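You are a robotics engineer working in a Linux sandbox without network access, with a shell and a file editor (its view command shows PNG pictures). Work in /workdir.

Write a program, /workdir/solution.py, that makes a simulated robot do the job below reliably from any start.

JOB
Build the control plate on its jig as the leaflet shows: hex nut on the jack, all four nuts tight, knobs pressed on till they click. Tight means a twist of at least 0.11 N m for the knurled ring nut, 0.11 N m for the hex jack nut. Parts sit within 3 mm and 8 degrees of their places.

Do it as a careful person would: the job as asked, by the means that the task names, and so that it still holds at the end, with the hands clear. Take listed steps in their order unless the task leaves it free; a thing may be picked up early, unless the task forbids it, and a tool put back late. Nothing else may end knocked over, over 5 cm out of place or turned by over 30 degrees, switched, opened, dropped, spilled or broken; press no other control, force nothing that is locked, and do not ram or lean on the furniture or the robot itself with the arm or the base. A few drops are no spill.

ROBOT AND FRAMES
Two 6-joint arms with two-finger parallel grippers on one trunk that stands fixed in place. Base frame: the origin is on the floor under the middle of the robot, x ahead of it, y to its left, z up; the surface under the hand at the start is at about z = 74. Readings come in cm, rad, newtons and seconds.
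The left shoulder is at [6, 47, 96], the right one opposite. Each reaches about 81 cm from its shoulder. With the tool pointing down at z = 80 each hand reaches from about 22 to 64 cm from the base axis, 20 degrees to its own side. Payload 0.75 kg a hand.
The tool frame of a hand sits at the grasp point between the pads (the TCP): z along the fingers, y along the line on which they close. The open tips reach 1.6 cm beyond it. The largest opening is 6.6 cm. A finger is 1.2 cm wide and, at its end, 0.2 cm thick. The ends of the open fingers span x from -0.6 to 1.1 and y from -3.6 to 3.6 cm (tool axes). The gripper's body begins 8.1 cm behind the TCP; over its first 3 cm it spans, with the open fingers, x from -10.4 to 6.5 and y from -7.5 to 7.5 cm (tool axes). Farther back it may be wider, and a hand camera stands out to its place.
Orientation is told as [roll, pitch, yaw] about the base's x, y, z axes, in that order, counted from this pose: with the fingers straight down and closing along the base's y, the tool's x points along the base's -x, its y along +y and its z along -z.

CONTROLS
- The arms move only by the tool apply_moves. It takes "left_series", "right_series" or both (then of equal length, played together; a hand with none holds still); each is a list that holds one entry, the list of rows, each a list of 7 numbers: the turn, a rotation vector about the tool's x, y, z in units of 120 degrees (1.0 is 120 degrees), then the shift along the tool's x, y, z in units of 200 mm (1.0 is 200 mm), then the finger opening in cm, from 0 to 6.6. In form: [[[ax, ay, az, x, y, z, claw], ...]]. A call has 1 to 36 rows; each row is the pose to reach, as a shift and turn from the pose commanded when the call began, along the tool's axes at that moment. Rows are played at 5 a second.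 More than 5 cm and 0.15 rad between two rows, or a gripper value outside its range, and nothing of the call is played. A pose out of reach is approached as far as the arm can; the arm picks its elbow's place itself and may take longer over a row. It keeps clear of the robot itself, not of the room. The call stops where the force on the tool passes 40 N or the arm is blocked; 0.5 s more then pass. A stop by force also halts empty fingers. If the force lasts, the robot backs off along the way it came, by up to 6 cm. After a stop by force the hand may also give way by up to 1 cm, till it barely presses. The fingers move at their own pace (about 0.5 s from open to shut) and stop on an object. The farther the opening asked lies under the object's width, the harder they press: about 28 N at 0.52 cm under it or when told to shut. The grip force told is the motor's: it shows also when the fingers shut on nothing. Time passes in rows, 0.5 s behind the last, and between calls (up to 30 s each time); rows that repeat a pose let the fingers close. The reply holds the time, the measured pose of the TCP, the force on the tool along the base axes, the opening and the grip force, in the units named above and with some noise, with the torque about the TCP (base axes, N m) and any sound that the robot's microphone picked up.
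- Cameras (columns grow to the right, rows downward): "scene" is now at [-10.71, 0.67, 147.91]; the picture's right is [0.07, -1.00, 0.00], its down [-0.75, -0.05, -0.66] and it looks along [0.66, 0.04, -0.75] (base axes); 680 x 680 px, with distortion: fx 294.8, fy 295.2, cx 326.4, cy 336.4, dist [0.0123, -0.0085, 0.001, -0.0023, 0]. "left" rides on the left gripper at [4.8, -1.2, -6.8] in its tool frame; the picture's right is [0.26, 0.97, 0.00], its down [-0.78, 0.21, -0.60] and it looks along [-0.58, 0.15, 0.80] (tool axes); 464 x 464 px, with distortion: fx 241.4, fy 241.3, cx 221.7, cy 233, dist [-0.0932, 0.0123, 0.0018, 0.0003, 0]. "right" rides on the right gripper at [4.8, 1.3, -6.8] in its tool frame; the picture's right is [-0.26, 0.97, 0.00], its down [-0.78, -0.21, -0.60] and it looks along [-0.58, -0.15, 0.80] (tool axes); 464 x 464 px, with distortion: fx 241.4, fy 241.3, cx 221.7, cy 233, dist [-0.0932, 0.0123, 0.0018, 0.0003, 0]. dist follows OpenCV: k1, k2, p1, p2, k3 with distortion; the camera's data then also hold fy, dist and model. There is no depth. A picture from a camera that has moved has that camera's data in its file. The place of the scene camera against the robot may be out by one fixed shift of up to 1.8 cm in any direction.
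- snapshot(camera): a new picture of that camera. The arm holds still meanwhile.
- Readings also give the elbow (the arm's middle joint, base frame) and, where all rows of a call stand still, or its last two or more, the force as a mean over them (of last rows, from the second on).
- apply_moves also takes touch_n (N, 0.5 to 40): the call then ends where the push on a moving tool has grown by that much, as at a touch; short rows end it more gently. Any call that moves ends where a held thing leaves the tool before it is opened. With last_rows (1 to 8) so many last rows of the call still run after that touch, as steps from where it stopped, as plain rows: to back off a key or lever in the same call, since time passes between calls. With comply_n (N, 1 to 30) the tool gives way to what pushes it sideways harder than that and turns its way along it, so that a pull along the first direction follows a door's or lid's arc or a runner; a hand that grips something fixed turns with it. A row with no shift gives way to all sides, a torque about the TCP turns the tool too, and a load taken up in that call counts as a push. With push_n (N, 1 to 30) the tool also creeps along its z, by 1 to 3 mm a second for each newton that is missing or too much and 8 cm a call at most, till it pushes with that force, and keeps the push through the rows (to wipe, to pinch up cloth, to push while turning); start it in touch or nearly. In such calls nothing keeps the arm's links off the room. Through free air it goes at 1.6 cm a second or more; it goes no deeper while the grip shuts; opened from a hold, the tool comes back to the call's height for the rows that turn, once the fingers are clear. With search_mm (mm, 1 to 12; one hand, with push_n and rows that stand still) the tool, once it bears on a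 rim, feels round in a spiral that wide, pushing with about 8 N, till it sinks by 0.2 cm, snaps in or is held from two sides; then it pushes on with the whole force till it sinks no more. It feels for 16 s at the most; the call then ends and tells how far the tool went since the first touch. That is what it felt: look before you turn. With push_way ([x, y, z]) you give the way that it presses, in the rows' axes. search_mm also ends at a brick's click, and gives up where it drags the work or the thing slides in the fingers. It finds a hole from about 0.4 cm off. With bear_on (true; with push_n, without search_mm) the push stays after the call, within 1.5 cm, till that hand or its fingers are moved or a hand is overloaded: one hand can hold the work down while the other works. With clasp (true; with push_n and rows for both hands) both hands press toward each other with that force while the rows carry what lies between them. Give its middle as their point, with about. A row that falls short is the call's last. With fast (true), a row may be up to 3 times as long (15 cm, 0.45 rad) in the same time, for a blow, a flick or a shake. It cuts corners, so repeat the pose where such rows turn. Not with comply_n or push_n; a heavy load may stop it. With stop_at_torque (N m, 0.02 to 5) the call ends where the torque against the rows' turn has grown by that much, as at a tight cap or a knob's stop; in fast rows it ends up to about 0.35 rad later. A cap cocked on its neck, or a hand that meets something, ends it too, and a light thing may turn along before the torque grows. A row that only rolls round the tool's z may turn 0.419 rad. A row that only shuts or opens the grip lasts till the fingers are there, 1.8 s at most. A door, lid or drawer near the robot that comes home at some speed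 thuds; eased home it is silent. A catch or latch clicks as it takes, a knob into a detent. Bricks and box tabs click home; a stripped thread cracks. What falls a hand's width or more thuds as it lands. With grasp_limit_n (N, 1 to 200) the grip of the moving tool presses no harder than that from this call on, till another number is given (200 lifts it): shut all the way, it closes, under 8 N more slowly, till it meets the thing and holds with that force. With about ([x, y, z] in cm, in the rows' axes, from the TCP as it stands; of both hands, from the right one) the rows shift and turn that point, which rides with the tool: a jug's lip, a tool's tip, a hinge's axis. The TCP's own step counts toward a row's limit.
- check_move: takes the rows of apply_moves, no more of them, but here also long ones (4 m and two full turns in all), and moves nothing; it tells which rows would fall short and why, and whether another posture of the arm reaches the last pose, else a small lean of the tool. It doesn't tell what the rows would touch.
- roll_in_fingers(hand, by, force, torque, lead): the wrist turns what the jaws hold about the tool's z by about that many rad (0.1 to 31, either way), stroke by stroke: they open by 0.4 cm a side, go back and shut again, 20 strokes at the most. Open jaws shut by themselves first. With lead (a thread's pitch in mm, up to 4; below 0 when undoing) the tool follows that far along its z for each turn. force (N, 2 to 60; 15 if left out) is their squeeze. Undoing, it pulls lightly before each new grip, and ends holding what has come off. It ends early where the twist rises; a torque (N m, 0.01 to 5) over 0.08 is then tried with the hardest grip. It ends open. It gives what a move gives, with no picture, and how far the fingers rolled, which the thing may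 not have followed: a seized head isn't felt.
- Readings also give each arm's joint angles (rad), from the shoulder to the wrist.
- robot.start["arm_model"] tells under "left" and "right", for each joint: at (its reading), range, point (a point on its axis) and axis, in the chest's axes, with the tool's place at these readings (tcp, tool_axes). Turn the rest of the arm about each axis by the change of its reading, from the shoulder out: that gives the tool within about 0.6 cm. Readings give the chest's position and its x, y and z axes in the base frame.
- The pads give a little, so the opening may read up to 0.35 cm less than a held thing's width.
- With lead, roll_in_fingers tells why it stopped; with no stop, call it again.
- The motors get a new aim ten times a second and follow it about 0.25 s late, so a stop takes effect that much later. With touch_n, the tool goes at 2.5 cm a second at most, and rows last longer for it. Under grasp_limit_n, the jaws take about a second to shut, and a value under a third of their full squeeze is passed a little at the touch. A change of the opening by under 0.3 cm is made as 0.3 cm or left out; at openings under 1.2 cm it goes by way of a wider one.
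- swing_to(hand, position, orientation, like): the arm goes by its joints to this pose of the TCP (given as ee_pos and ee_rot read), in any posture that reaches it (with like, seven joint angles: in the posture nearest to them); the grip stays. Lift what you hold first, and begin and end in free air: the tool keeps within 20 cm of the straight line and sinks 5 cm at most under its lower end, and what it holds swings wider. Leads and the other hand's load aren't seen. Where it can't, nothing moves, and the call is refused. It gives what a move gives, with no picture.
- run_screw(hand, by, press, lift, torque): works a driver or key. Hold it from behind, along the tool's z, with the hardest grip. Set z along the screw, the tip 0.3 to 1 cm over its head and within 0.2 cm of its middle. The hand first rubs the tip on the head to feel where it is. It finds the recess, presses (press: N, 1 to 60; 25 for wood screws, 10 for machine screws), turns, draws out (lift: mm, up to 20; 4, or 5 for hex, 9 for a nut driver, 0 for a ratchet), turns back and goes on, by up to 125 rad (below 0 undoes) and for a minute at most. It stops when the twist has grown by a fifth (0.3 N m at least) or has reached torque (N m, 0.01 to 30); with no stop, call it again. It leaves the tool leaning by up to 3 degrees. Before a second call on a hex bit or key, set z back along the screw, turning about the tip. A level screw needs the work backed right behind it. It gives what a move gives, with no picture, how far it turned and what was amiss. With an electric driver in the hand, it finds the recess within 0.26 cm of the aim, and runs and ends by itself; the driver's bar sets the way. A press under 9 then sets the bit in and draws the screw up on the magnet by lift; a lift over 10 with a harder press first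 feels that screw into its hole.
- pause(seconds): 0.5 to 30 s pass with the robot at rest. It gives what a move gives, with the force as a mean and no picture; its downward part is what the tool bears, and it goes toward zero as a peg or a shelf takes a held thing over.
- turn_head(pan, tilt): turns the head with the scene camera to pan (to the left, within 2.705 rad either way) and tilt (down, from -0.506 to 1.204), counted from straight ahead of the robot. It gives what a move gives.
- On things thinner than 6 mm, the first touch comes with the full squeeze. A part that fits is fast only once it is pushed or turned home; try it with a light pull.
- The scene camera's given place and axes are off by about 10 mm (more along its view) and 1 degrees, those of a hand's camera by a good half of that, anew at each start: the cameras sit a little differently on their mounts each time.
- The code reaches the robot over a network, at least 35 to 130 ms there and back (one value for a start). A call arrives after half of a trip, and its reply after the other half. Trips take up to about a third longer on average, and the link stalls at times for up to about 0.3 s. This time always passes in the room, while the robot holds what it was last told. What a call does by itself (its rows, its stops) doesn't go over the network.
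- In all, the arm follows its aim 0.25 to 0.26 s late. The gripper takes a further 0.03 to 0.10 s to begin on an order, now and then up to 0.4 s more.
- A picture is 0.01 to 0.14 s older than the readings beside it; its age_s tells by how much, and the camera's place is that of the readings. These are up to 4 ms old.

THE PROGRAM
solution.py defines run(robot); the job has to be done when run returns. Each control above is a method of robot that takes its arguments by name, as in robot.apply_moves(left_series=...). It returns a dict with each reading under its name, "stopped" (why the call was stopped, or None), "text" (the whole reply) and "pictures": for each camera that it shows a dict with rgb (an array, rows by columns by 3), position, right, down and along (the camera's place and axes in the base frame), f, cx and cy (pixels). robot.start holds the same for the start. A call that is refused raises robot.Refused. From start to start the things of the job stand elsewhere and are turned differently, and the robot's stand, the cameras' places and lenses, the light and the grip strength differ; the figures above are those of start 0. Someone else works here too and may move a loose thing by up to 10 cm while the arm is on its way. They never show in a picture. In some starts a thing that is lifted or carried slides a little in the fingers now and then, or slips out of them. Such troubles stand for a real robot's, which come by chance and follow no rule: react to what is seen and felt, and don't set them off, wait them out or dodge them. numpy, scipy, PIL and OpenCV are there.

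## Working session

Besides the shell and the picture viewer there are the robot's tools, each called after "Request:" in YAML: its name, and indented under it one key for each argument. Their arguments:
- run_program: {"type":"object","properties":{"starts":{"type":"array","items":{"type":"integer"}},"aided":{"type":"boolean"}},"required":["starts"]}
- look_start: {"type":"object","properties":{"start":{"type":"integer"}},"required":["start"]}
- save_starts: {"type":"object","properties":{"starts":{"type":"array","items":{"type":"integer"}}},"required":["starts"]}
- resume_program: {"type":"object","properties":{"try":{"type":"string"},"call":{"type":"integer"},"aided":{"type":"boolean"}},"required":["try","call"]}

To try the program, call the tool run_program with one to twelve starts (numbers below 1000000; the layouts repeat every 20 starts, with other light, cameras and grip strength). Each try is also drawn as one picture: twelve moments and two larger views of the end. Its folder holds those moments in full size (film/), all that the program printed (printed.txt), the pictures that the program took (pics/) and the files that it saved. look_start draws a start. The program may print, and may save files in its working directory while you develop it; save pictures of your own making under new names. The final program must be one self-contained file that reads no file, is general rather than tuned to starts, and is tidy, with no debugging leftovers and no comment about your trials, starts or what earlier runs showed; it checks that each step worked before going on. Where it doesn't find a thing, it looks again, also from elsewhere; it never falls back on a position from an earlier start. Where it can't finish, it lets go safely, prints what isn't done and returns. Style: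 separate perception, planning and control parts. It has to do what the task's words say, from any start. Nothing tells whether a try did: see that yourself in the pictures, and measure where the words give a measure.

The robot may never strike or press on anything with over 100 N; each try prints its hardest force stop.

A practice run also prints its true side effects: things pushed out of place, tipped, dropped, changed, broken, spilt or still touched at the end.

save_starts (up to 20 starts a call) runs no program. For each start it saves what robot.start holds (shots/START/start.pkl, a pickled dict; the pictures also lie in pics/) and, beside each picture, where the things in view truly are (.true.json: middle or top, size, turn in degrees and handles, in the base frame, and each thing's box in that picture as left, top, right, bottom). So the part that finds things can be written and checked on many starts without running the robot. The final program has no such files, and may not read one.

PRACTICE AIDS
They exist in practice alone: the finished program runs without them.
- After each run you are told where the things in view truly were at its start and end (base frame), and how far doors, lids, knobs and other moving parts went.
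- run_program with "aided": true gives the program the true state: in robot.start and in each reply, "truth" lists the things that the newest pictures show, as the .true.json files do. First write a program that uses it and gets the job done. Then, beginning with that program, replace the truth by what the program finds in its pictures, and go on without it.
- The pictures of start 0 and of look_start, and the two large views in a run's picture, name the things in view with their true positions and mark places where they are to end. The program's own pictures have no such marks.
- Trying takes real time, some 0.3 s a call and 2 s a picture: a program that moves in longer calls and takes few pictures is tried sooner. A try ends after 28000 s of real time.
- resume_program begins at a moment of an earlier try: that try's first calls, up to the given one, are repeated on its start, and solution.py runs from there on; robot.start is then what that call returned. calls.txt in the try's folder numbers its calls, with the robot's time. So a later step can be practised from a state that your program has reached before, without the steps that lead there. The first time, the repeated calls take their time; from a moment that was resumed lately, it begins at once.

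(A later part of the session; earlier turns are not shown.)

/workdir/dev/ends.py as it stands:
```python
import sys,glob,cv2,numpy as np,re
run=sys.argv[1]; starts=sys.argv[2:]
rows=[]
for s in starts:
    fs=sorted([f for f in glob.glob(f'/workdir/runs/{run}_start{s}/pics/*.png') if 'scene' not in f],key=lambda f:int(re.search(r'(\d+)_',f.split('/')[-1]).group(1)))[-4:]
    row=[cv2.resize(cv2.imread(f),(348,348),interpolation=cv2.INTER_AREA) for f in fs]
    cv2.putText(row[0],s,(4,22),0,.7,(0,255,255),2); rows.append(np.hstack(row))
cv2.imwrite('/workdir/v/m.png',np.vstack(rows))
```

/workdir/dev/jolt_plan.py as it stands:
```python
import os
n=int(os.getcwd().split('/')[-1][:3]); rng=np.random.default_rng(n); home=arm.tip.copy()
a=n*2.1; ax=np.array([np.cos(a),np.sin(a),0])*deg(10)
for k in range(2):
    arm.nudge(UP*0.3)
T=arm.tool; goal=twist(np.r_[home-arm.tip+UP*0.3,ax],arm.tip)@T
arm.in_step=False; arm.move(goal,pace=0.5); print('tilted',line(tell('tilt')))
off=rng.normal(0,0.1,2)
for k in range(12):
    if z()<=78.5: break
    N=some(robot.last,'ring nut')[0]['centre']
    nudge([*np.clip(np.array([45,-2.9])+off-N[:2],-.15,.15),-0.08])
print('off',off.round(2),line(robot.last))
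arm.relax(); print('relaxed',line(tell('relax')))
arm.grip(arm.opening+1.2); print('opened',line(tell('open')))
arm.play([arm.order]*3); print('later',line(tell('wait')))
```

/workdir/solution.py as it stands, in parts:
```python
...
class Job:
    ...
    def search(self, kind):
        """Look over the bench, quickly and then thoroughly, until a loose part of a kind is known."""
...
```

View /workdir/runs/074_start274/film.png

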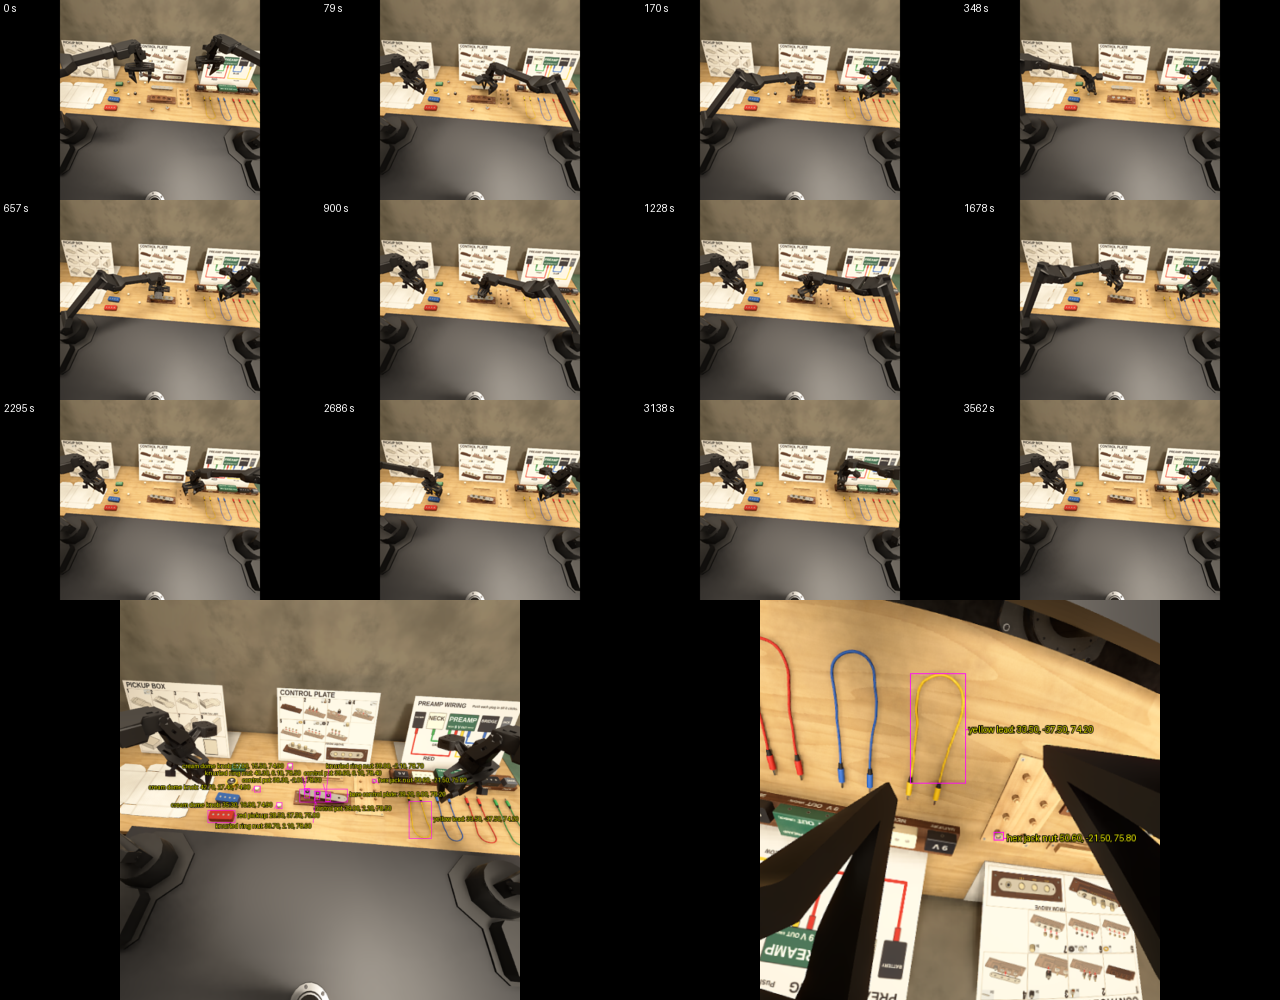

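```bash
cd /workdir && python3 dev/ends.py 074 266 267 268 269 && cp v/m.png v/m1.png && python3 dev/ends.py 074 270 271 272 273 && cp v/m.png v/m2.png && python3 dev/ends.py 074 275 276 277 && cp v/m.png v/m3.png; ls runs/074_start274 ; head -5 runs/074_start274/calls.txt | cut -c1-400; wc -l runs/074_start274/calls.txt
```

```text
calls.txt
film
film.png
pics
printed.txt
solution.py
1 1.8 s swing_to
2 3.5 s swing_to
3 7.9 s apply_moves
4 8.7 s apply_moves
5 8.8 s snapshot
2088 runs/074_start274/calls.txt
```

View /workdir/v/m1.png

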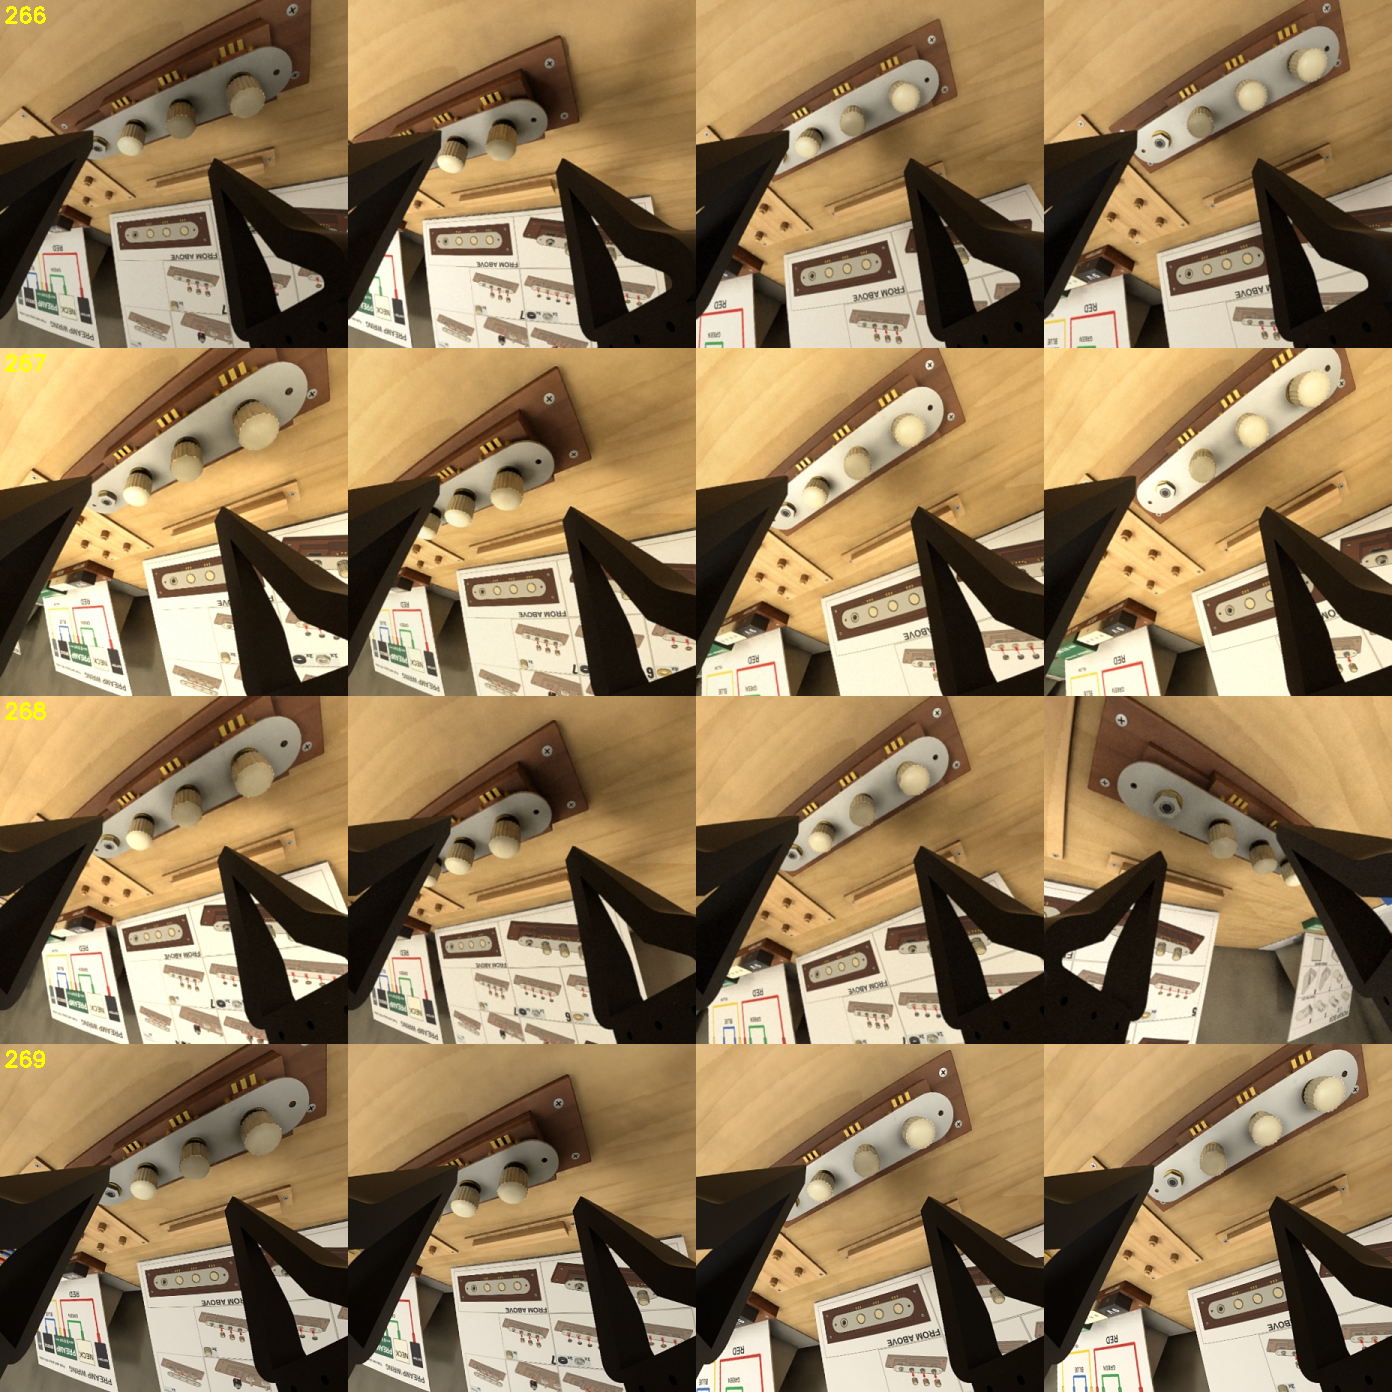

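View /workdir/v/m2.png

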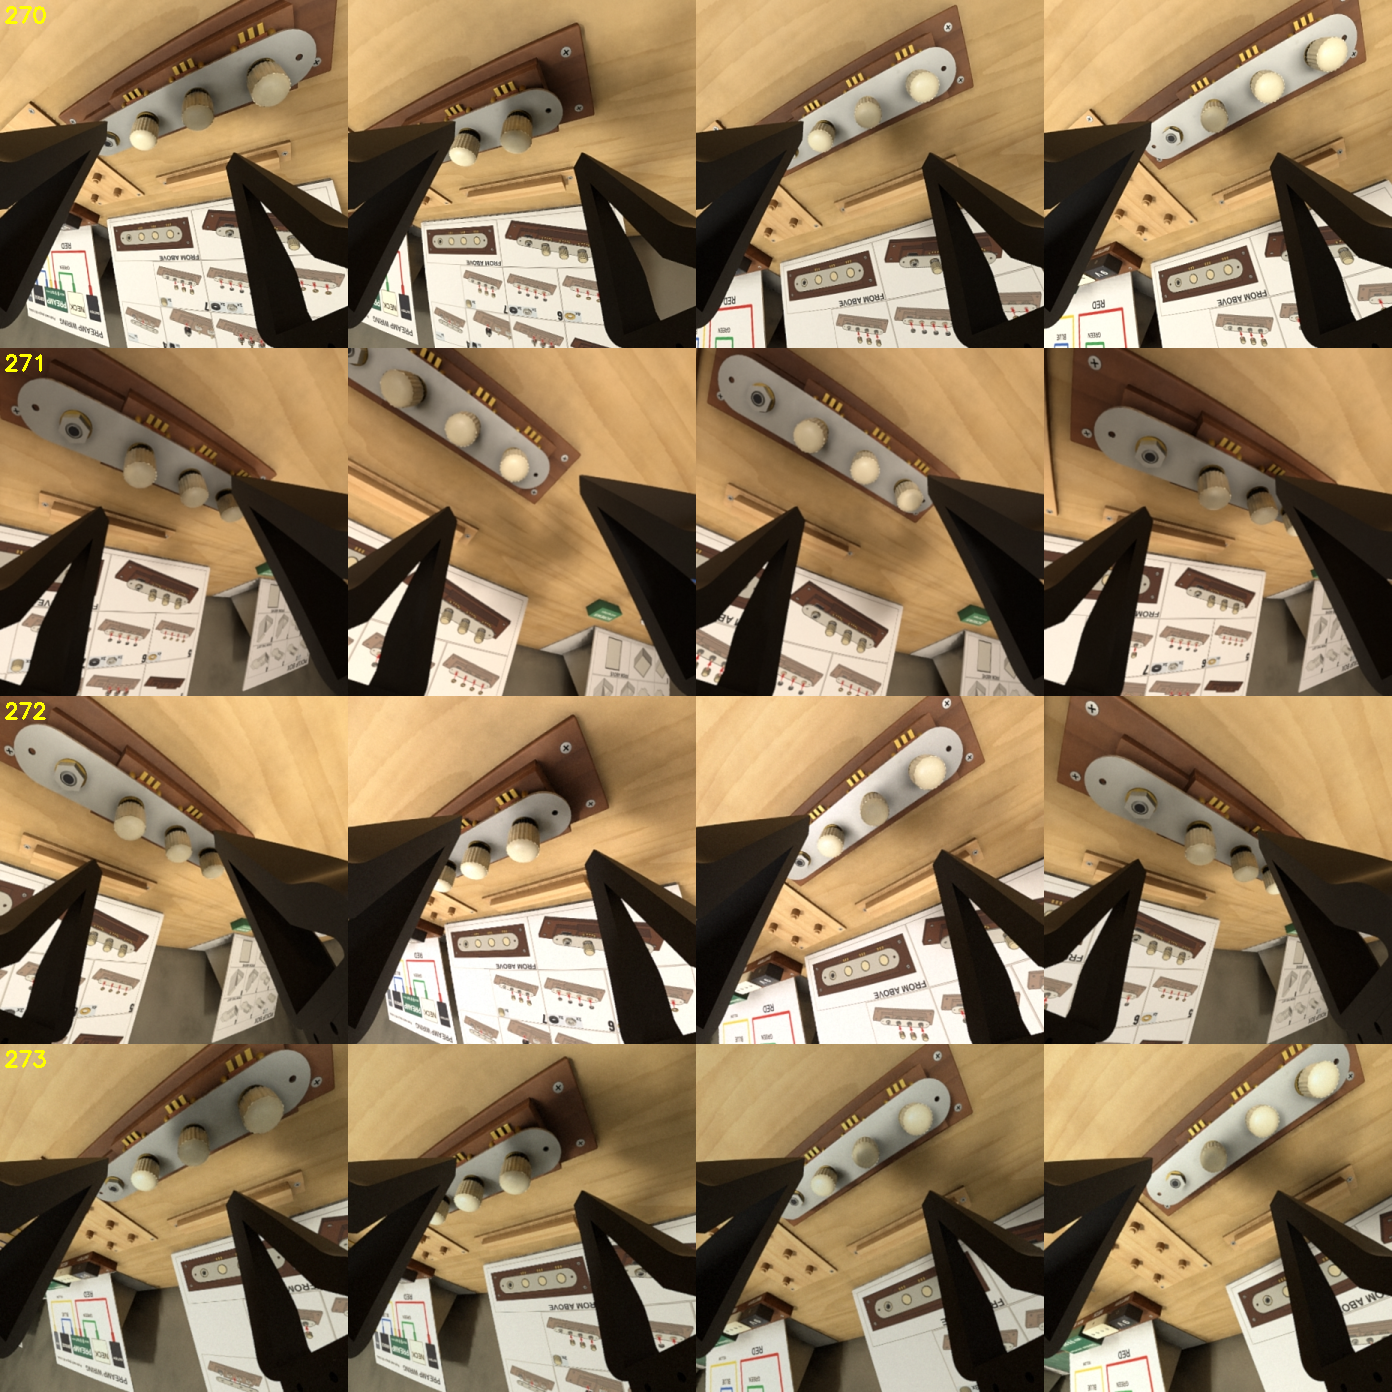

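View /workdir/v/m3.png

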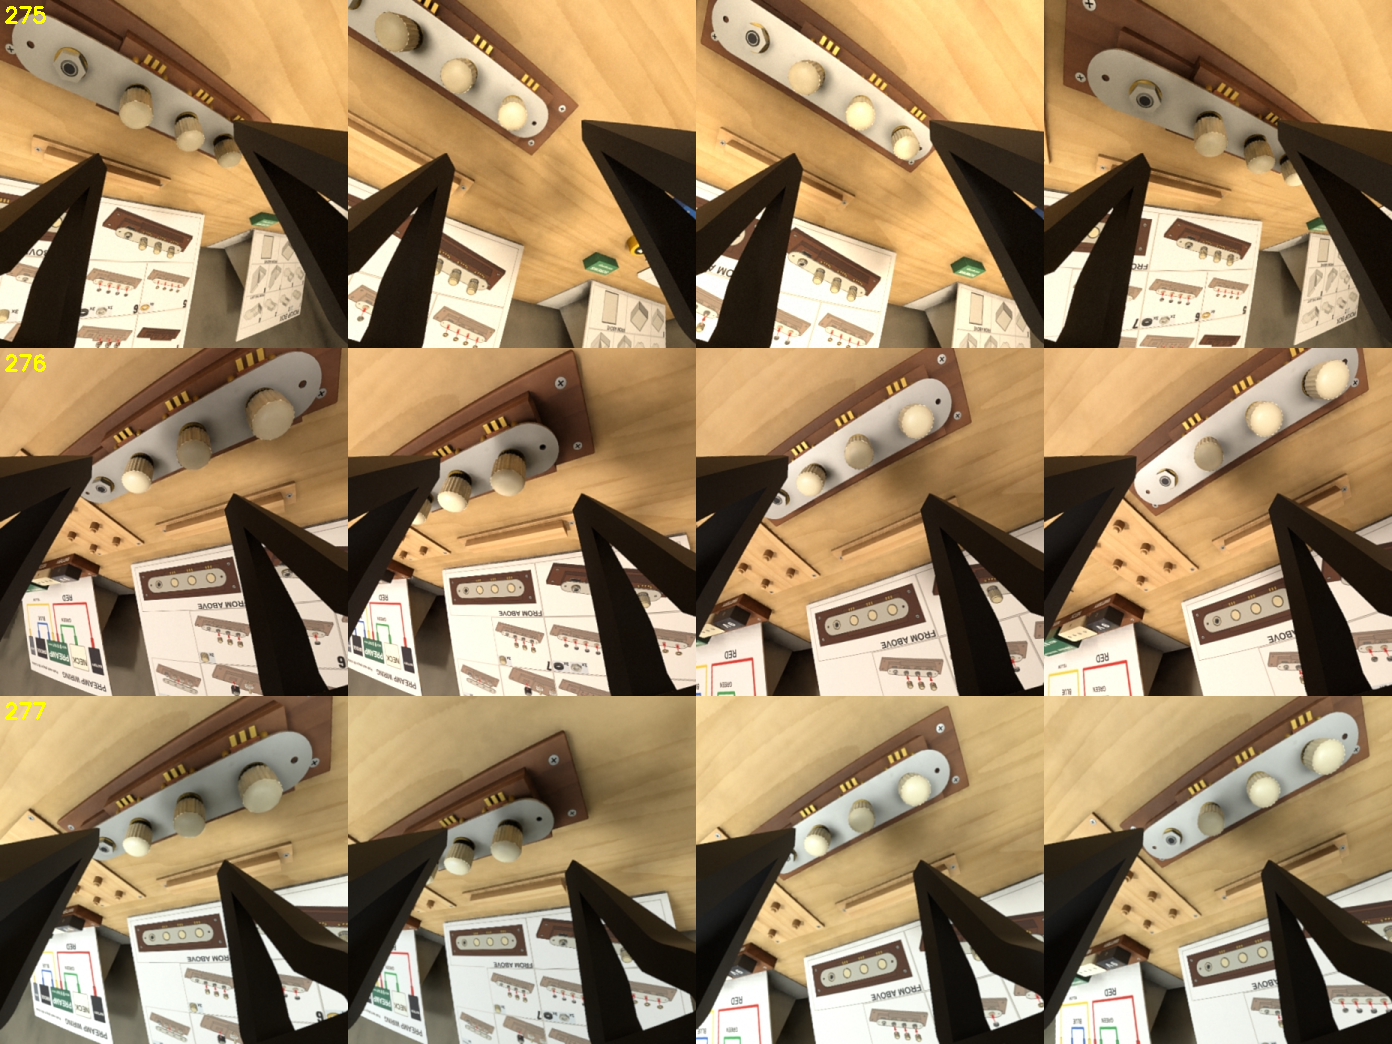

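```bash
cd /workdir && grep -n "jumped" -B75 -A50 solution.py | sed -n 1,220p
```

```text
2029-        self.look_at_load()
2030-        places = [place for place in waysides(self.arms, obstacles, self.held) if place[2, 3] != PEG_TOP]
2031-        return self.put(plan_aside(self.arm, obstacles, self.held, self.grip, places), extra=1.5)
2032-
2033-    def let_go(self):
2034-        self.arm.relax()
2035-        if self.arm.opening > 0.08:
2036-            self.arm.grip(self.arm.opening + 1.2)
2037-        self.held = None
2038-        self.rise(2.6)
2039-
2040-    def poise_over(self, part, point, opening, least_lean=0.0):
2041-        """Bring the finger tips just over a point of a part; gives the tool pose that touches it."""
2042-        arm = self.nearest_arm(point)
2043-        goal = plan_touch(arm, self.obstacles(part), point, opening, least_lean)
2044-        self.go(arm, shifted(goal, UP * (SHAFT_TOP + 2 - point[2])), opening)
2045-        self.look()
2046-        arm.move(shifted(goal, UP * 0.7), pace=0.8)
2047-        arm.glide(shifted(goal, UP * 0.2))
2048-        return goal
2049-
2050-    def drag(self, part):
2051-        """Draw a part that cannot be taken into the open, with shut fingers; tells where they have left it."""
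2052-        point, shift = plan_drag(self.arms, self.obstacles(part), part)
2053-        self.poise_over(part, point, 0, deg(18) * (part.kind is PLATE))
2054-        self.arm.wipe(shift)
2055-        self.bench.loose.remove(part)
2056-        self.rise(3.5)
2057-        return part.middle + shift
2058-
2059-    def tamp(self, part):
2060-        """Press lightly on a part that sits too high, with a finger on either side of its post."""
2061-        shoulder = {POT: 1.28, JACK: 2.2}.get(part.kind, part.kind.height)
2062-        goal = self.poise_over(part, carry(part.T, UP * shoulder), 1.3)
2063-        self.arm.sink(shifted(goal, -UP * 0.8), firmness=0.6)
2064-        self.arm.wiggle(0.05, 0.05, turns=2)
2065-        self.arm.relax()
2066-        self.rise(2.6)
2067-        self.arm.grip(3.2)
2068-
2069-    def press_home(self, knob):
2070-        """Press a knob down with shut fingers until it clicks."""
2071-        self.poise_over(knob, carry(knob.T, UP * KNOB.height), 0)
2072-        arm = self.arm
2073-        clicks, start = arm.clicks, arm.tip
2074-        for _ in range(24):
2075-            stopped = arm.play([arm.order + arm.bearing(0.3) + arm.steps((start - arm.tip) * [0.5, 0.5, 0])] * 2)
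2076-            if stopped or arm.clicks > clicks or start[2] - arm.tip[2] > 1:
2077-                break
2078-        arm.relax()
2079-        self.rise(1.5)
2080-        arm.grip(3.2)
2081-        if arm.clicks == clicks:
2082-            raise Trouble("the knob does not click")
2083-
2084-    def take_nut(self, nut, brief=False):
2085-        """Grip a nut at the start of a stroke; tells how far it can be turned, and how far the wrist sways."""
2086-        arm, width = self.arm, nut.kind.grip_width
2087-        height = max(nut.T[2, 3], NUT_SEAT + 0.19)
2088-        start, arc, sway, afresh = plan_stroke(arm, nut, height, brief)
2089-        if afresh or norm(arm.tip - nut.middle) > 1.2:
2090-            self.go(arm, shifted(start, UP * 2.5), width + SPREAD_TO_TURN)
2091-            self.look()
2092-            arm.move(shifted(start, UP * 0.6), pace=0.8)
2093-        else:
2094-            back = wrap(yaw_of(start @ inverse(arm.tool)) - 2.5) + 2.5
2095-            arm.check(arm.follow(arm.circling(nut.middle, back, 0.36, sway), free=False, fast=True))
2096-        for _ in range(8):
2097-            arm.glide(start, sideways=0.13 if nut.turned else 0.08, over=0.1,
2098-                      under=finger_ends(start, width).min() - OVER_THE_WASHER)
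2099-            ends, off = finger_ends(arm.tool, width), norm((arm.tip - carry(start, TIP))[:2])
2100-            if ends.min() > OVER_THE_WASHER and ends.max() < height + 0.15 and off < 0.3:
2101-                arm.bear_down()
2102-                rise = finger_ends(arm.tool, width).mean() - ends.mean()
2103-                if rise > 0.3:
2104:                    raise Trouble(f"the fingers have jumped on the {nut.kind.name}")
2105-                off_the_washer = arm.opening < width - 0.02 or ends.min() + rise > NUT_SEAT + 0.15
2106-                if -0.32 < arm.opening - width < 0.2 and off_the_washer:
2107-                    return arc, sway
2108-                arm.ease_off(width + SPREAD_TO_TURN)
2109-                self.rise(1.0)
2110-            elif ends.min() <= OVER_THE_WASHER or ends.max() > height + 0.3:
2111-                self.rise(1.0)
2112-            else:
2113-                arm.nudge(-UP * 0.05)
2114-        raise Trouble(f"the fingers missed the {nut.kind.name}")
2115-
2116-    def turn_nut(self, nut, arc, sway, **options):
2117-        """Turn the gripped nut clockwise; tells why the arm stopped short, if it did."""
2118-        arm, roll = self.arm, self.arm.q[5]
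2119-        route = arm.circling(nut.middle, -arc, 0.36 if options.get("fast") else 0.13, sway)
2120-        stopped = arm.follow(route, free=False, **options)
2121-        gone = arm.q[5] - roll
2122-        z = max(nut.T[2, 3] - LEAD * gone * (nut.turned > 3), NUT_SEAT)
2123-        nut.T, nut.turned = upright([*nut.T[:2, 3], z], yaw_of(arm.tool @ pose(R=FINGERS_DOWN))), nut.turned + gone
2124-        return stopped or ""
2125-
2126-    def look_at_nut(self, nut):
2127-        view = self.look()
2128-        seen = refit(view, nut, loose(0.04, 0.12, 0.02, 0.05), FIXTURES + self.bench.bodies(nut), swing=0.54)
2129-        if seen.score < 0.35:
2130-            raise Trouble(f"the {nut.kind.name} is not to be seen on its post")
2131-        nut.T = upright(seen.T[:3, 3], yaw_of(seen.T))
2132-
2133-    def tighten(self, nut):
2134-        """Tighten a seated nut; tells whether the twist has passed TIGHT_TORQUE in two grips."""
2135-        passes = misses = 0
2136-        while misses < 2 + passes:
2137-            self.take_nut(nut, brief=True)
2138-            if "torque" in self.turn_nut(nut, 0.7, 0, stop_at_torque=TIGHT_TORQUE):
2139-                self.arm.bear_down()
2140-                self.turn_nut(nut, 0.12 if nut.kind is HEX_NUT else 0.25, 0)    # a stop lets the hand swing back
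2141-                passes += 1
2142-            else:
2143-                misses += 1
2144-            self.arm.ease_off(nut.kind.grip_width + SPREAD_TO_TURN)
2145-            if passes == 2:
2146-                return True
2147-            self.look_at_nut(nut)
2148-        return False
2149-
2150-    def screw_down(self, nut):
2151-        """Run a nut down stroke by stroke until it is seated, and tighten it."""
2152-        self.choose(self.nearest_arm(nut.middle))
2153-        limit, seen_at, stops = nut.turned + 60, nut.turned, 0
2154-        while nut.turned < limit and stops < 7:
```

```bash
cd /workdir && awk '$2>1050 && $2<1420' runs/074_start274/calls.txt | awk '{printf "%s:%s:%s ", $1,$2,substr($4,1,5)} END{print ""}' | fold -w 220; ls runs/074_start274/pics | wc -l; ls runs/074_start274/pics | head -3; cat runs/074_start274/pics/$(ls runs/074_start274/pics | grep json | sed -n 100p) | head -c 800; grep -v -E "apply_moves$|snapshot$|swing_to$|pause$|check_move$|turn_head$" runs/074_start267/calls.txt | head
```

```text
727:1051.2:apply 728:1052.0:swing 729:1056.0:apply 730:1056.0:snaps 731:1057.3:apply 732:1058.5:apply 733:1059.5:apply 734:1060.4:apply 735:1061.6:apply 736:1064.8:apply 737:1066.8:apply 738:1067.8:apply 739:1068.7:apply
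 740:1070.7:apply 741:1072.7:apply 742:1073.7:apply 743:1075.1:apply 744:1076.2:apply 745:1079.0:apply 746:1081.0:apply 747:1082.0:apply 748:1083.0:apply 749:1083.0:snaps 750:1085.1:apply 751:1087.1:apply 752:1088.1:appl
y 753:1090.0:apply 754:1091.4:apply 755:1092.6:apply 756:1093.8:apply 757:1094.8:apply 758:1095.9:apply 759:1098.7:apply 760:1100.7:apply 761:1101.7:apply 762:1102.6:apply 763:1104.6:apply 764:1106.6:apply 765:1107.6:app
ly 766:1108.9:apply 767:1110.0:apply 768:1113.0:apply 769:1115.0:apply 770:1116.0:apply 771:1116.9:apply 772:1117.0:snaps 773:1119.1:apply 774:1121.1:apply 775:1122.2:apply 776:1124.2:apply 777:1125.3:apply 778:1126.3:ap
ply 779:1127.3:apply 780:1128.5:apply 781:1131.3:apply 782:1133.3:apply 783:1134.3:apply 784:1135.3:apply 785:1137.4:apply 786:1139.3:apply 787:1140.3:apply 788:1142.1:apply 789:1143.5:apply 790:1144.7:apply 791:1145.8:a
pply 792:1148.3:apply 793:1150.3:apply 794:1151.3:apply 795:1152.2:apply 796:1152.3:snaps 797:1154.4:apply 798:1156.4:apply 799:1157.4:apply 800:1159.1:apply 801:1160.3:apply 802:1161.5:apply 803:1162.7:apply 804:1163.8:
apply 805:1164.8:apply 806:1165.6:apply 807:1167.2:apply 808:1169.8:apply 809:1171.1:apply 810:1171.2:snaps 811:1173.9:apply 812:1174.0:snaps 813:1177.9:apply 814:1178.7:swing 815:1182.5:apply 816:1182.6:snaps 817:1185.3
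:apply 818:1185.4:snaps 819:1188.1:apply 820:1188.2:snaps 821:1190.2:apply 822:1190.3:snaps 823:1193.0:apply 824:1193.0:snaps 825:1196.0:apply 826:1196.0:snaps 827:1198.9:apply 828:1199.0:snaps 829:1202.0:apply 830:1203.
6:apply 831:1203.7:snaps 832:1207.1:apply 833:1207.2:snaps 834:1210.1:apply 835:1210.2:snaps 836:1212.7:apply 837:1214.8:apply 838:1214.9:snaps 839:1222.4:apply 840:1222.5:snaps 841:1225.4:apply 842:1225.5:snaps 843:1227
.9:apply 844:1230.1:apply 845:1230.2:snaps 846:1236.7:apply 847:1236.8:snaps 848:1239.7:apply 849:1239.8:snaps 850:1242.3:apply 851:1244.5:apply 852:1244.5:snaps 853:1251.9:apply 854:1252.0:snaps 855:1255.1:apply 856:125
5.3:snaps 857:1258.0:apply 858:1258.1:snaps 859:1262.1:apply 860:1262.9:swing 861:1265.7:apply 862:1265.8:snaps 863:1268.6:apply 864:1268.7:snaps 865:1271.3:apply 866:1271.4:snaps 867:1274.4:apply 868:1274.5:snaps 869:12
78.2:apply 870:1279.0:swing 871:1282.2:apply 872:1282.3:snaps 873:1285.2:apply 874:1285.3:snaps 875:1288.1:apply 876:1288.2:snaps 877:1291.0:apply 878:1291.1:snaps 879:1294.0:apply 880:1295.6:apply 881:1295.7:snaps 882:1
299.2:apply 883:1299.3:snaps 884:1302.2:apply 885:1302.3:snaps 886:1304.8:apply 887:1306.9:apply 888:1307.0:snaps 889:1314.1:apply 890:1314.2:snaps 891:1317.0:apply 892:1317.1:snaps 893:1319.7:apply 894:1321.8:apply 895:
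1321.9:snaps 896:1327.6:apply 897:1327.6:snaps 898:1330.5:apply 899:1330.6:snaps 900:1333.0:apply 901:1335.2:apply 902:1335.3:snaps 903:1341.4:apply 904:1342.2:swing 905:1345.8:apply 906:1345.9:snaps 907:1348.8:apply 908
:1348.8:snaps 909:1351.7:apply 910:1353.3:apply 911:1353.4:snaps 912:1357.7:apply 913:1358.5:swing 914:1362.1:apply 915:1362.2:snaps 916:1365.1:apply 917:1365.1:snaps 918:1367.6:apply 919:1369.8:apply 920:1369.9:snaps 92
1:1376.6:apply 922:1376.6:snaps 923:1379.5:apply 924:1379.5:snaps 925:1382.0:apply 926:1384.2:apply 927:1384.2:snaps 928:1392.3:apply 929:1393.1:swing 930:1396.9:apply 931:1397.0:snaps 932:1399.9:apply 933:1400.0:snaps 9
34:1402.5:apply 935:1404.6:apply 936:1404.7:snaps 937:1412.3:apply 938:1413.1:swing 939:1416.1:apply 940:1416.2:snaps 941:1419.1:apply 942:1419.2:snaps 
1328
000_left.json
000_left.png
000_right.json
{"position": [34.8, 9.08, 92.08], "right": [0.6415, 0.7649, 0.0591], "down": [0.6041, -0.551, 0.5757], "along": [0.4729, -0.3336, -0.8156], "f": 241.4, "cx": 221.7, "cy": 233.0, "fy": 241.3, "dist": [-0.0932, 0.0123, 0.0018, 0.0003, 0], "model": "radial", "age_s": 0.044}
```

```bash
cd /workdir && cat > dev/callpics.py <<'E'
import sys,glob,re,cv2,numpy as np
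run,a,b=sys.argv[1],int(sys.argv[2]),int(sys.argv[3])
calls=[l.split() for l in open(f'/workdir/runs/{run}/calls.txt')]
snaps=[int(c[0]) for c in calls if c[3]=='snapshot']
fs=sorted(glob.glob(f'/workdir/runs/{run}/pics/*.png'),key=lambda f:int(re.search(r'(\d+)_',f.split('/')[-1]).group(1)))
fs=[f for f in fs if not f.split('/')[-1].startswith('000_')]
print(len(snaps),len(fs))
T={int(c[0]):c[1] for c in calls}
sel=[(s,f) for s,f in zip(snaps,fs) if a<=s<=b]
ims=[]
for s,f in sel:
    im=cv2.resize(cv2.imread(f),(400,400),interpolation=cv2.INTER_AREA); cv2.putText(im,f"{s} {T[s]} {f.split('/')[-1]}",(4,20),0,.55,(0,255,255),2); ims.append(im)
while len(ims)%4: ims.append(np.zeros_like(ims[0]))
cv2.imwrite('/workdir/v/m.png',np.vstack([np.hstack(ims[i:i+4]) for i in range(0,len(ims),4)]))
E
python3 dev/callpics.py 074_start274 700 822; grep -n "def bear_down" -B32 -A40 solution.py
```

```text
661 661
1251-            miss = carry(goal, point) - carry(self.tool, point)
1252-            drop = -miss[2]
1253-            aligned = norm(miss[:2]) < sideways * (1 + 0.2 * max(0, 5 - left))
1254-            too_low = drop < -under and left > 2
1255-            if left == 0 or aligned and drop < over and not too_low:
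1256-                return miss
1257-            if too_low:
1258-                self.move(shifted(self.tool, UP * (1.2 - drop)), shifted(goal, UP * 0.5), pace=0.5)
1259-            else:
1260-                share = 1.0 if drop < 0.3 and (aligned or left < 4) else 0.6
1261-                self.nudge(np.r_[miss[:2], -max(drop * share - CREEP, 0)], point)
1262-
1263-    def sink(self, goal, point=TIP, firmness=0.45, pace=0.25):
1264-        """Come down to a goal until the tool bears lightly on something; tells how high over the goal it is."""
1265-        def miss():
1266-            return carry(goal, point) - carry(self.tool, point)
1267-
1268-        owed = 0.0
1269-        for _ in range(14):
1270-            left = -miss()[2]
1271-            if left < 0.08 or owed > firmness:
1272-                break
1273-            step = min(left, pace + 0.15 * (owed < 0.05 and left > 0.6))
1274-            self.nudge(np.r_[miss()[:2], -step], point)
1275-            owed = max(0, owed + step - left - miss()[2])
1276-        return -miss()[2]
1277-
1278-    def relax(self, claw=None):
1279-        """Stop pressing on whatever the tool touches."""
1280-        self.check(self.play([self.q - self.lag.mean(0)] * 2, claw))
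1281-        self.play_used[:] = 0.5
1282-
1283:    def bear_down(self):
1284-        """Shut the fingers and lean on them lightly, so that the arm cannot wander upward with what they hold."""
1285-        down = self.bearing(0.2)
1286-        order = self.taken_up(down * [0, 1, 0, 0, 0, 0]) + down
1287-        self.preload = max(0, self.q[1] - order[1] - 0.001)
1288-        order[1] += self.preload
1289-        self.play([self.order, order], 0)
1290-
1291-    def ease_off(self, claw):
1292-        """Open the fingers and take the shoulder back, so that the tool neither creeps nor bears down."""
1293-        order = self.order.copy()
1294-        if self.play_used[1] > 0.6:
1295-            order[1] -= 0.012 + self.preload
1296-            self.play_used[1] += self.preload / self.sure_play[1]
1297-        self.check(self.play([order] * 2, claw))
1298-
1299-    def bearing(self, depth):
1300-        """The joint steps that press straight down, as hard as a spring sunk by depth."""
1301-        tool, axes, points = self.linkage.chain(self.q + self.cal.zeros)
1302-        levers = -np.cross(axes, carry(tool, TIP) - points)[:, 2]
1303-        step = levers * SOFTNESS
1304-        return step * depth / (step @ levers)
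1305-
1306-    def wiggle(self, radius, depth, spin=0.0, turns=3):
1307-        """Bear down while the wrist leads the tool round a widening spiral."""
1308-        down = self.bearing(depth)
1309-        order, share = self.taken_up(down * [0, 1, 0, 0, 0, 0]) + down, np.arange(1, 11 * turns + 1) / (11 * turns)
1310-        size, phase = (0.08 + radius * share) / 21.5, 2 * np.pi * turns * share
1311-        orders = np.tile(order, (len(share), 1))
1312-        orders[:, 3:] += np.c_[size * np.sin(phase), size * np.cos(phase), spin * np.sin(phase * 5 / 3)]
1313-        self.check(self.play([*orders, order, order]))
1314-
1315-    def wipe(self, shift):
1316-        """Feel down to what lies under the tool, and bear on it lightly through a level shift."""
1317-        step = self.steps(shift)
1318-        orders = [self.order + step * share for share in np.clip(np.arange(-8, 21) / 16, 0, 1.15)]
1319-        self.play(orders, push_n=5, push_way=(-self.tool[2, :3]).tolist())
1320-        self.lose_step()
1321-        self.order[1], self.play_used[1] = self.order[1] + 0.035, 1     # the push stays in the order
1322-
1323-    def circling(self, pivot, arc, pace, sway):
```

View /workdir/v/m.png

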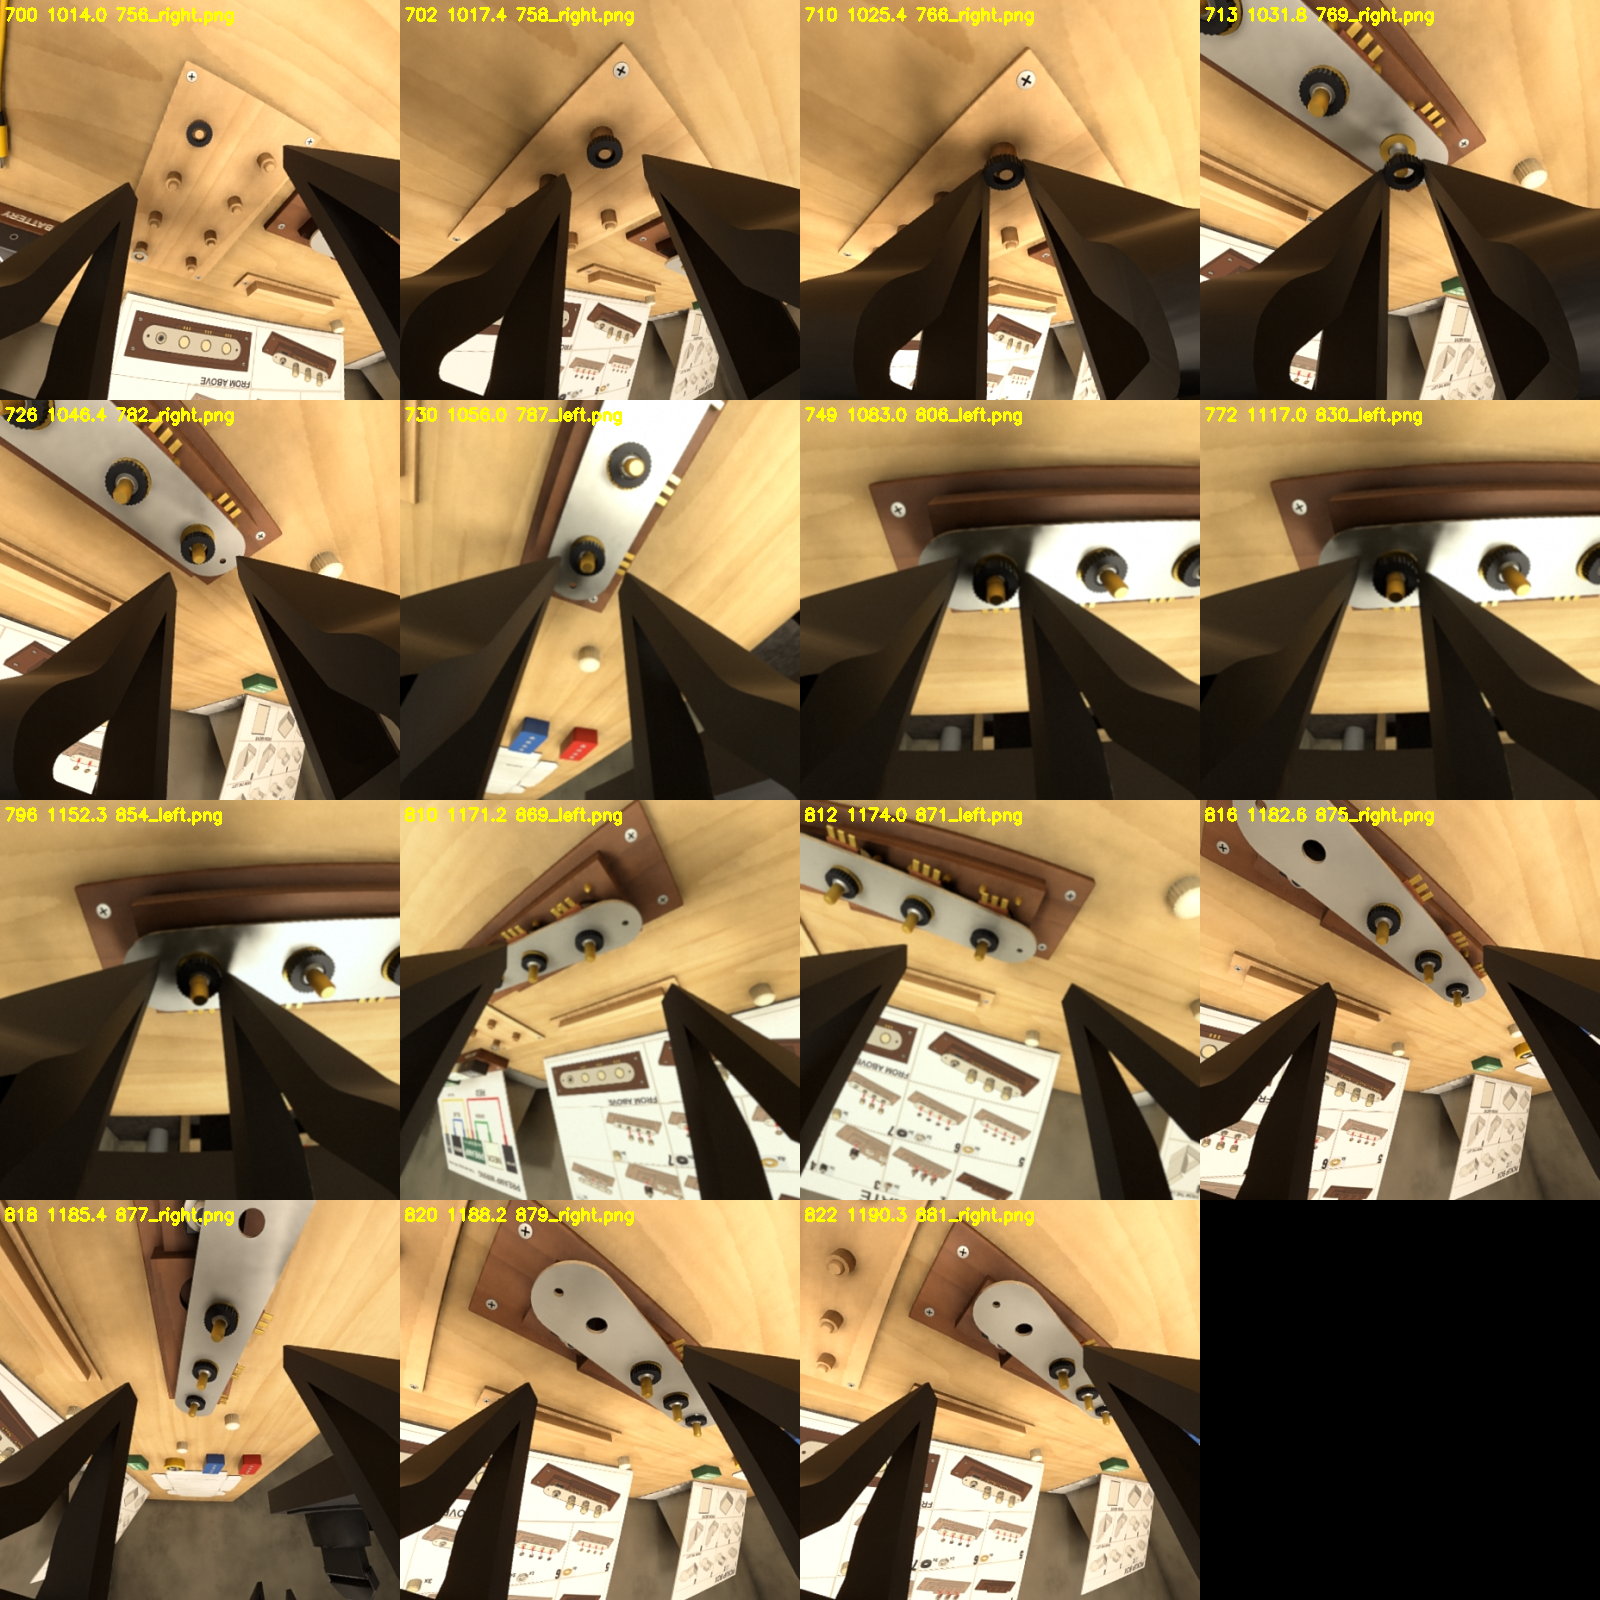

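```bash
cd /workdir && awk '$2>200 && $2<520' runs/074_start267/calls.txt | awk '{printf "%s:%s:%s ", $1,$2,substr($4,1,2)} END{print ""}' | fold -w 220; cat dev/jolt.py | head -70
```

```text
131:202.0:ap 132:203.8:ap 133:203.8:sn 134:205.7:ap 135:205.8:sn 136:207.6:ap 137:208.6:ap 138:209.6:ap 139:210.5:ap 140:211.5:ap 141:213.2:ap 142:214.4:ap 143:215.6:ap 144:216.5:ap 145:217.9:ap 146:219.0:ap 147:220.2:ap
 148:227.8:ap 149:228.8:ap 150:229.5:ap 151:231.1:ap 152:231.1:sn 153:235.4:ap 154:236.2:sw 155:240.2:ap 156:240.2:sn 157:242.8:ap 158:242.9:sn 159:244.2:ap 160:245.3:ap 161:246.5:ap 162:247.4:ap 163:248.4:ap 164:249.4:a
p 165:250.3:ap 166:252.0:ap 167:253.8:ap 168:253.9:sn 169:256.5:ap 170:256.5:sn 171:257.8:ap 172:258.9:ap 173:260.0:ap 174:261.2:ap 175:263.1:ap 176:264.8:ap 177:265.9:ap 178:266.9:ap 179:267.8:ap 180:267.9:sn 181:269.6:
ap 182:273.0:ap 183:273.1:sn 184:274.4:ap 185:275.5:ap 186:276.7:ap 187:277.6:ap 188:278.6:ap 189:280.0:ap 190:281.1:ap 191:282.3:ap 192:283.6:ap 193:284.6:ap 194:285.6:ap 195:287.1:ap 196:287.2:sn 197:290.2:ap 198:290.3
:sn 199:292.8:ap 200:292.9:sn 201:298.2:ap 202:298.9:sw 203:302.5:ap 204:302.6:sn 205:306.3:ap 206:306.4:sn 207:307.6:ap 208:308.8:ap 209:309.8:ap 210:311.2:ap 211:311.3:sn 212:313.1:ap 213:316.3:ap 214:316.3:sn 215:317.
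7:ap 216:318.8:ap 217:320.2:ap 218:321.4:ap 219:322.5:ap 220:323.7:ap 221:324.9:ap 222:326.0:ap 223:327.1:ap 224:328.0:ap 225:329.6:ap 226:329.6:sn 227:334.9:ap 228:335.6:sw 229:339.0:ap 230:339.1:sn 231:342.6:ap 232:342
.6:sn 233:343.9:ap 234:345.2:ap 235:346.4:ap 236:347.6:ap 237:348.5:ap 238:348.6:sn 239:350.2:ap 240:353.4:ap 241:353.5:sn 242:354.8:ap 243:355.8:ap 244:357.5:ap 245:358.7:ap 246:359.8:ap 247:360.8:ap 248:361.7:ap 249:36
2.9:ap 250:364.1:ap 251:365.2:ap 252:366.2:ap 253:367.1:ap 254:368.7:ap 255:368.8:sn 256:373.2:ap 257:374.0:sw 258:377.8:ap 259:377.8:sn 260:380.4:ap 261:380.5:sn 262:381.7:ap 263:382.9:ap 264:384.0:ap 265:385.0:ap 266:3
86.8:ap 267:387.9:ap 268:388.9:ap 269:389.8:ap 270:390.8:ap 271:391.8:ap 272:392.7:ap 273:392.8:sn 274:394.4:ap 275:397.5:ap 276:397.5:sn 277:398.8:ap 278:399.7:ap 279:400.8:ap 280:402.2:ap 281:403.3:ap 282:404.7:ap 283:
405.9:ap 284:407.0:ap 285:408.2:ap 286:409.1:ap 287:410.1:ap 288:411.7:ap 289:411.7:sn 290:415.7:ap 291:416.5:sw 292:419.7:ap 293:419.7:sn 294:423.2:ap 295:423.3:sn 296:424.3:ap 297:425.5:ap 298:426.6:ap 299:427.6:ap 300
:428.8:ap 301:429.7:ap 302:430.7:ap 303:431.6:ap 304:432.6:ap 305:432.6:sn 306:434.3:ap 307:438.8:ap 308:438.8:sn 309:440.1:ap 310:441.1:ap 311:442.1:ap 312:443.0:ap 313:444.8:ap 314:445.7:ap 315:446.7:ap 316:447.8:ap 31
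7:449.1:ap 318:450.5:ap 319:451.6:ap 320:452.8:ap 321:453.8:ap 322:454.7:ap 323:455.7:ap 324:457.3:ap 325:457.3:sn 326:460.9:ap 327:460.9:sn 328:464.6:ap 329:464.7:sn 330:465.8:ap 331:466.9:ap 332:467.9:ap 333:468.9:ap 3
34:469.8:ap 335:471.0:ap 336:471.9:ap 337:472.0:sn 338:473.7:ap 339:477.1:ap 340:477.1:sn 341:478.2:ap 342:480.0:ap 343:481.2:ap 344:482.3:ap 345:483.3:ap 346:484.3:ap 347:485.2:ap 348:486.6:ap 349:487.8:ap 350:489.0:ap 
351:490.1:ap 352:491.3:ap 353:492.4:ap 354:493.4:ap 355:494.4:ap 356:495.9:ap 357:496.0:sn 358:499.5:ap 359:499.6:sn 360:502.6:ap 361:502.7:sn 362:503.8:ap 363:504.9:ap 364:506.1:ap 365:507.2:ap 366:508.4:ap 367:509.4:ap
 368:510.3:ap 369:511.3:ap 370:512.2:ap 371:512.3:sn 372:514.0:ap 373:517.2:ap 374:517.2:sn 375:518.5:ap 376:519.7:ap 
from harness import *
import main, json
def things(r):
    t=r.get('truth')
    if isinstance(t,dict): t=t['things']
    return [x for x in t or [] if 40<x['centre'][0]<50 and -14<x['centre'][1]<5 or 'washer' in x['name']]
def some(r,n): return sorted([x for x in things(r) if n in x['name']],key=lambda x:-x['centre'][1])
def line(r):
    N=some(r,'ring nut')[0]; P=some(r,'plate')[0]; p=some(r,'pot')[1]
    return 'N(%.1f %.1f %.1f t%d) PL(%.1f %.1f %.1f t%d) p(%.1f %.1f %.1f t%d) w'%(*N['centre'],N['tilt'],*P['centre'],P['tilt'],*p['centre'],p['tilt'])+' '.join('%d%s'%(w['yaw'],'' if abs(w['centre'][2]-77.3)<0.15 else str(w['centre'])) for w in some(r,'washer'))
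def run(robot):
    s=robot.start; robot=begin(robot); log=open('steps.txt','w')
    job=load('/workdir/runs/054_start230/ck0174.pkl'); arm=job.hands.arms[1]; arm.robot=robot
    arm.cal=Calibration(arm.linkage,np.eye(4),arm.told_mount); arm.lag=LAG.copy(); arm.take(s); arm.claw=0
    arm.order=arm.q-arm.lag.mean(0); arm.order[1]=arm.q[1]-arm.lag[0,1]; arm.play_used=np.array([.5,1,.5,.5,.5,.5]); arm.in_step=False
    robot.snapshot(camera='right'); robot.snapshot(camera='scene')
    def tell(tag):
        r=robot.last; print(tag,arm.tip.round(2),r['right_force'],line(r),file=log,flush=True); return r
    def nudge(shift):
        arm.nudge(np.array(shift,float)); return tell(np.round(shift,2))
    def z(): return some(robot.last,'ring nut')[0]['centre'][2]
    def flung(): return any(abs(w['centre'][2]-77.3)>0.3 or abs(w['centre'][0]-45)>0.3 for w in some(robot.last,'washer')) or len(some(robot.last,'washer'))<3
    arm.play([arm.order]); print(line(tell('start')))
    exec(open('/workdir/dev/jolt_plan.py').read(),{**globals(),**locals()})
```

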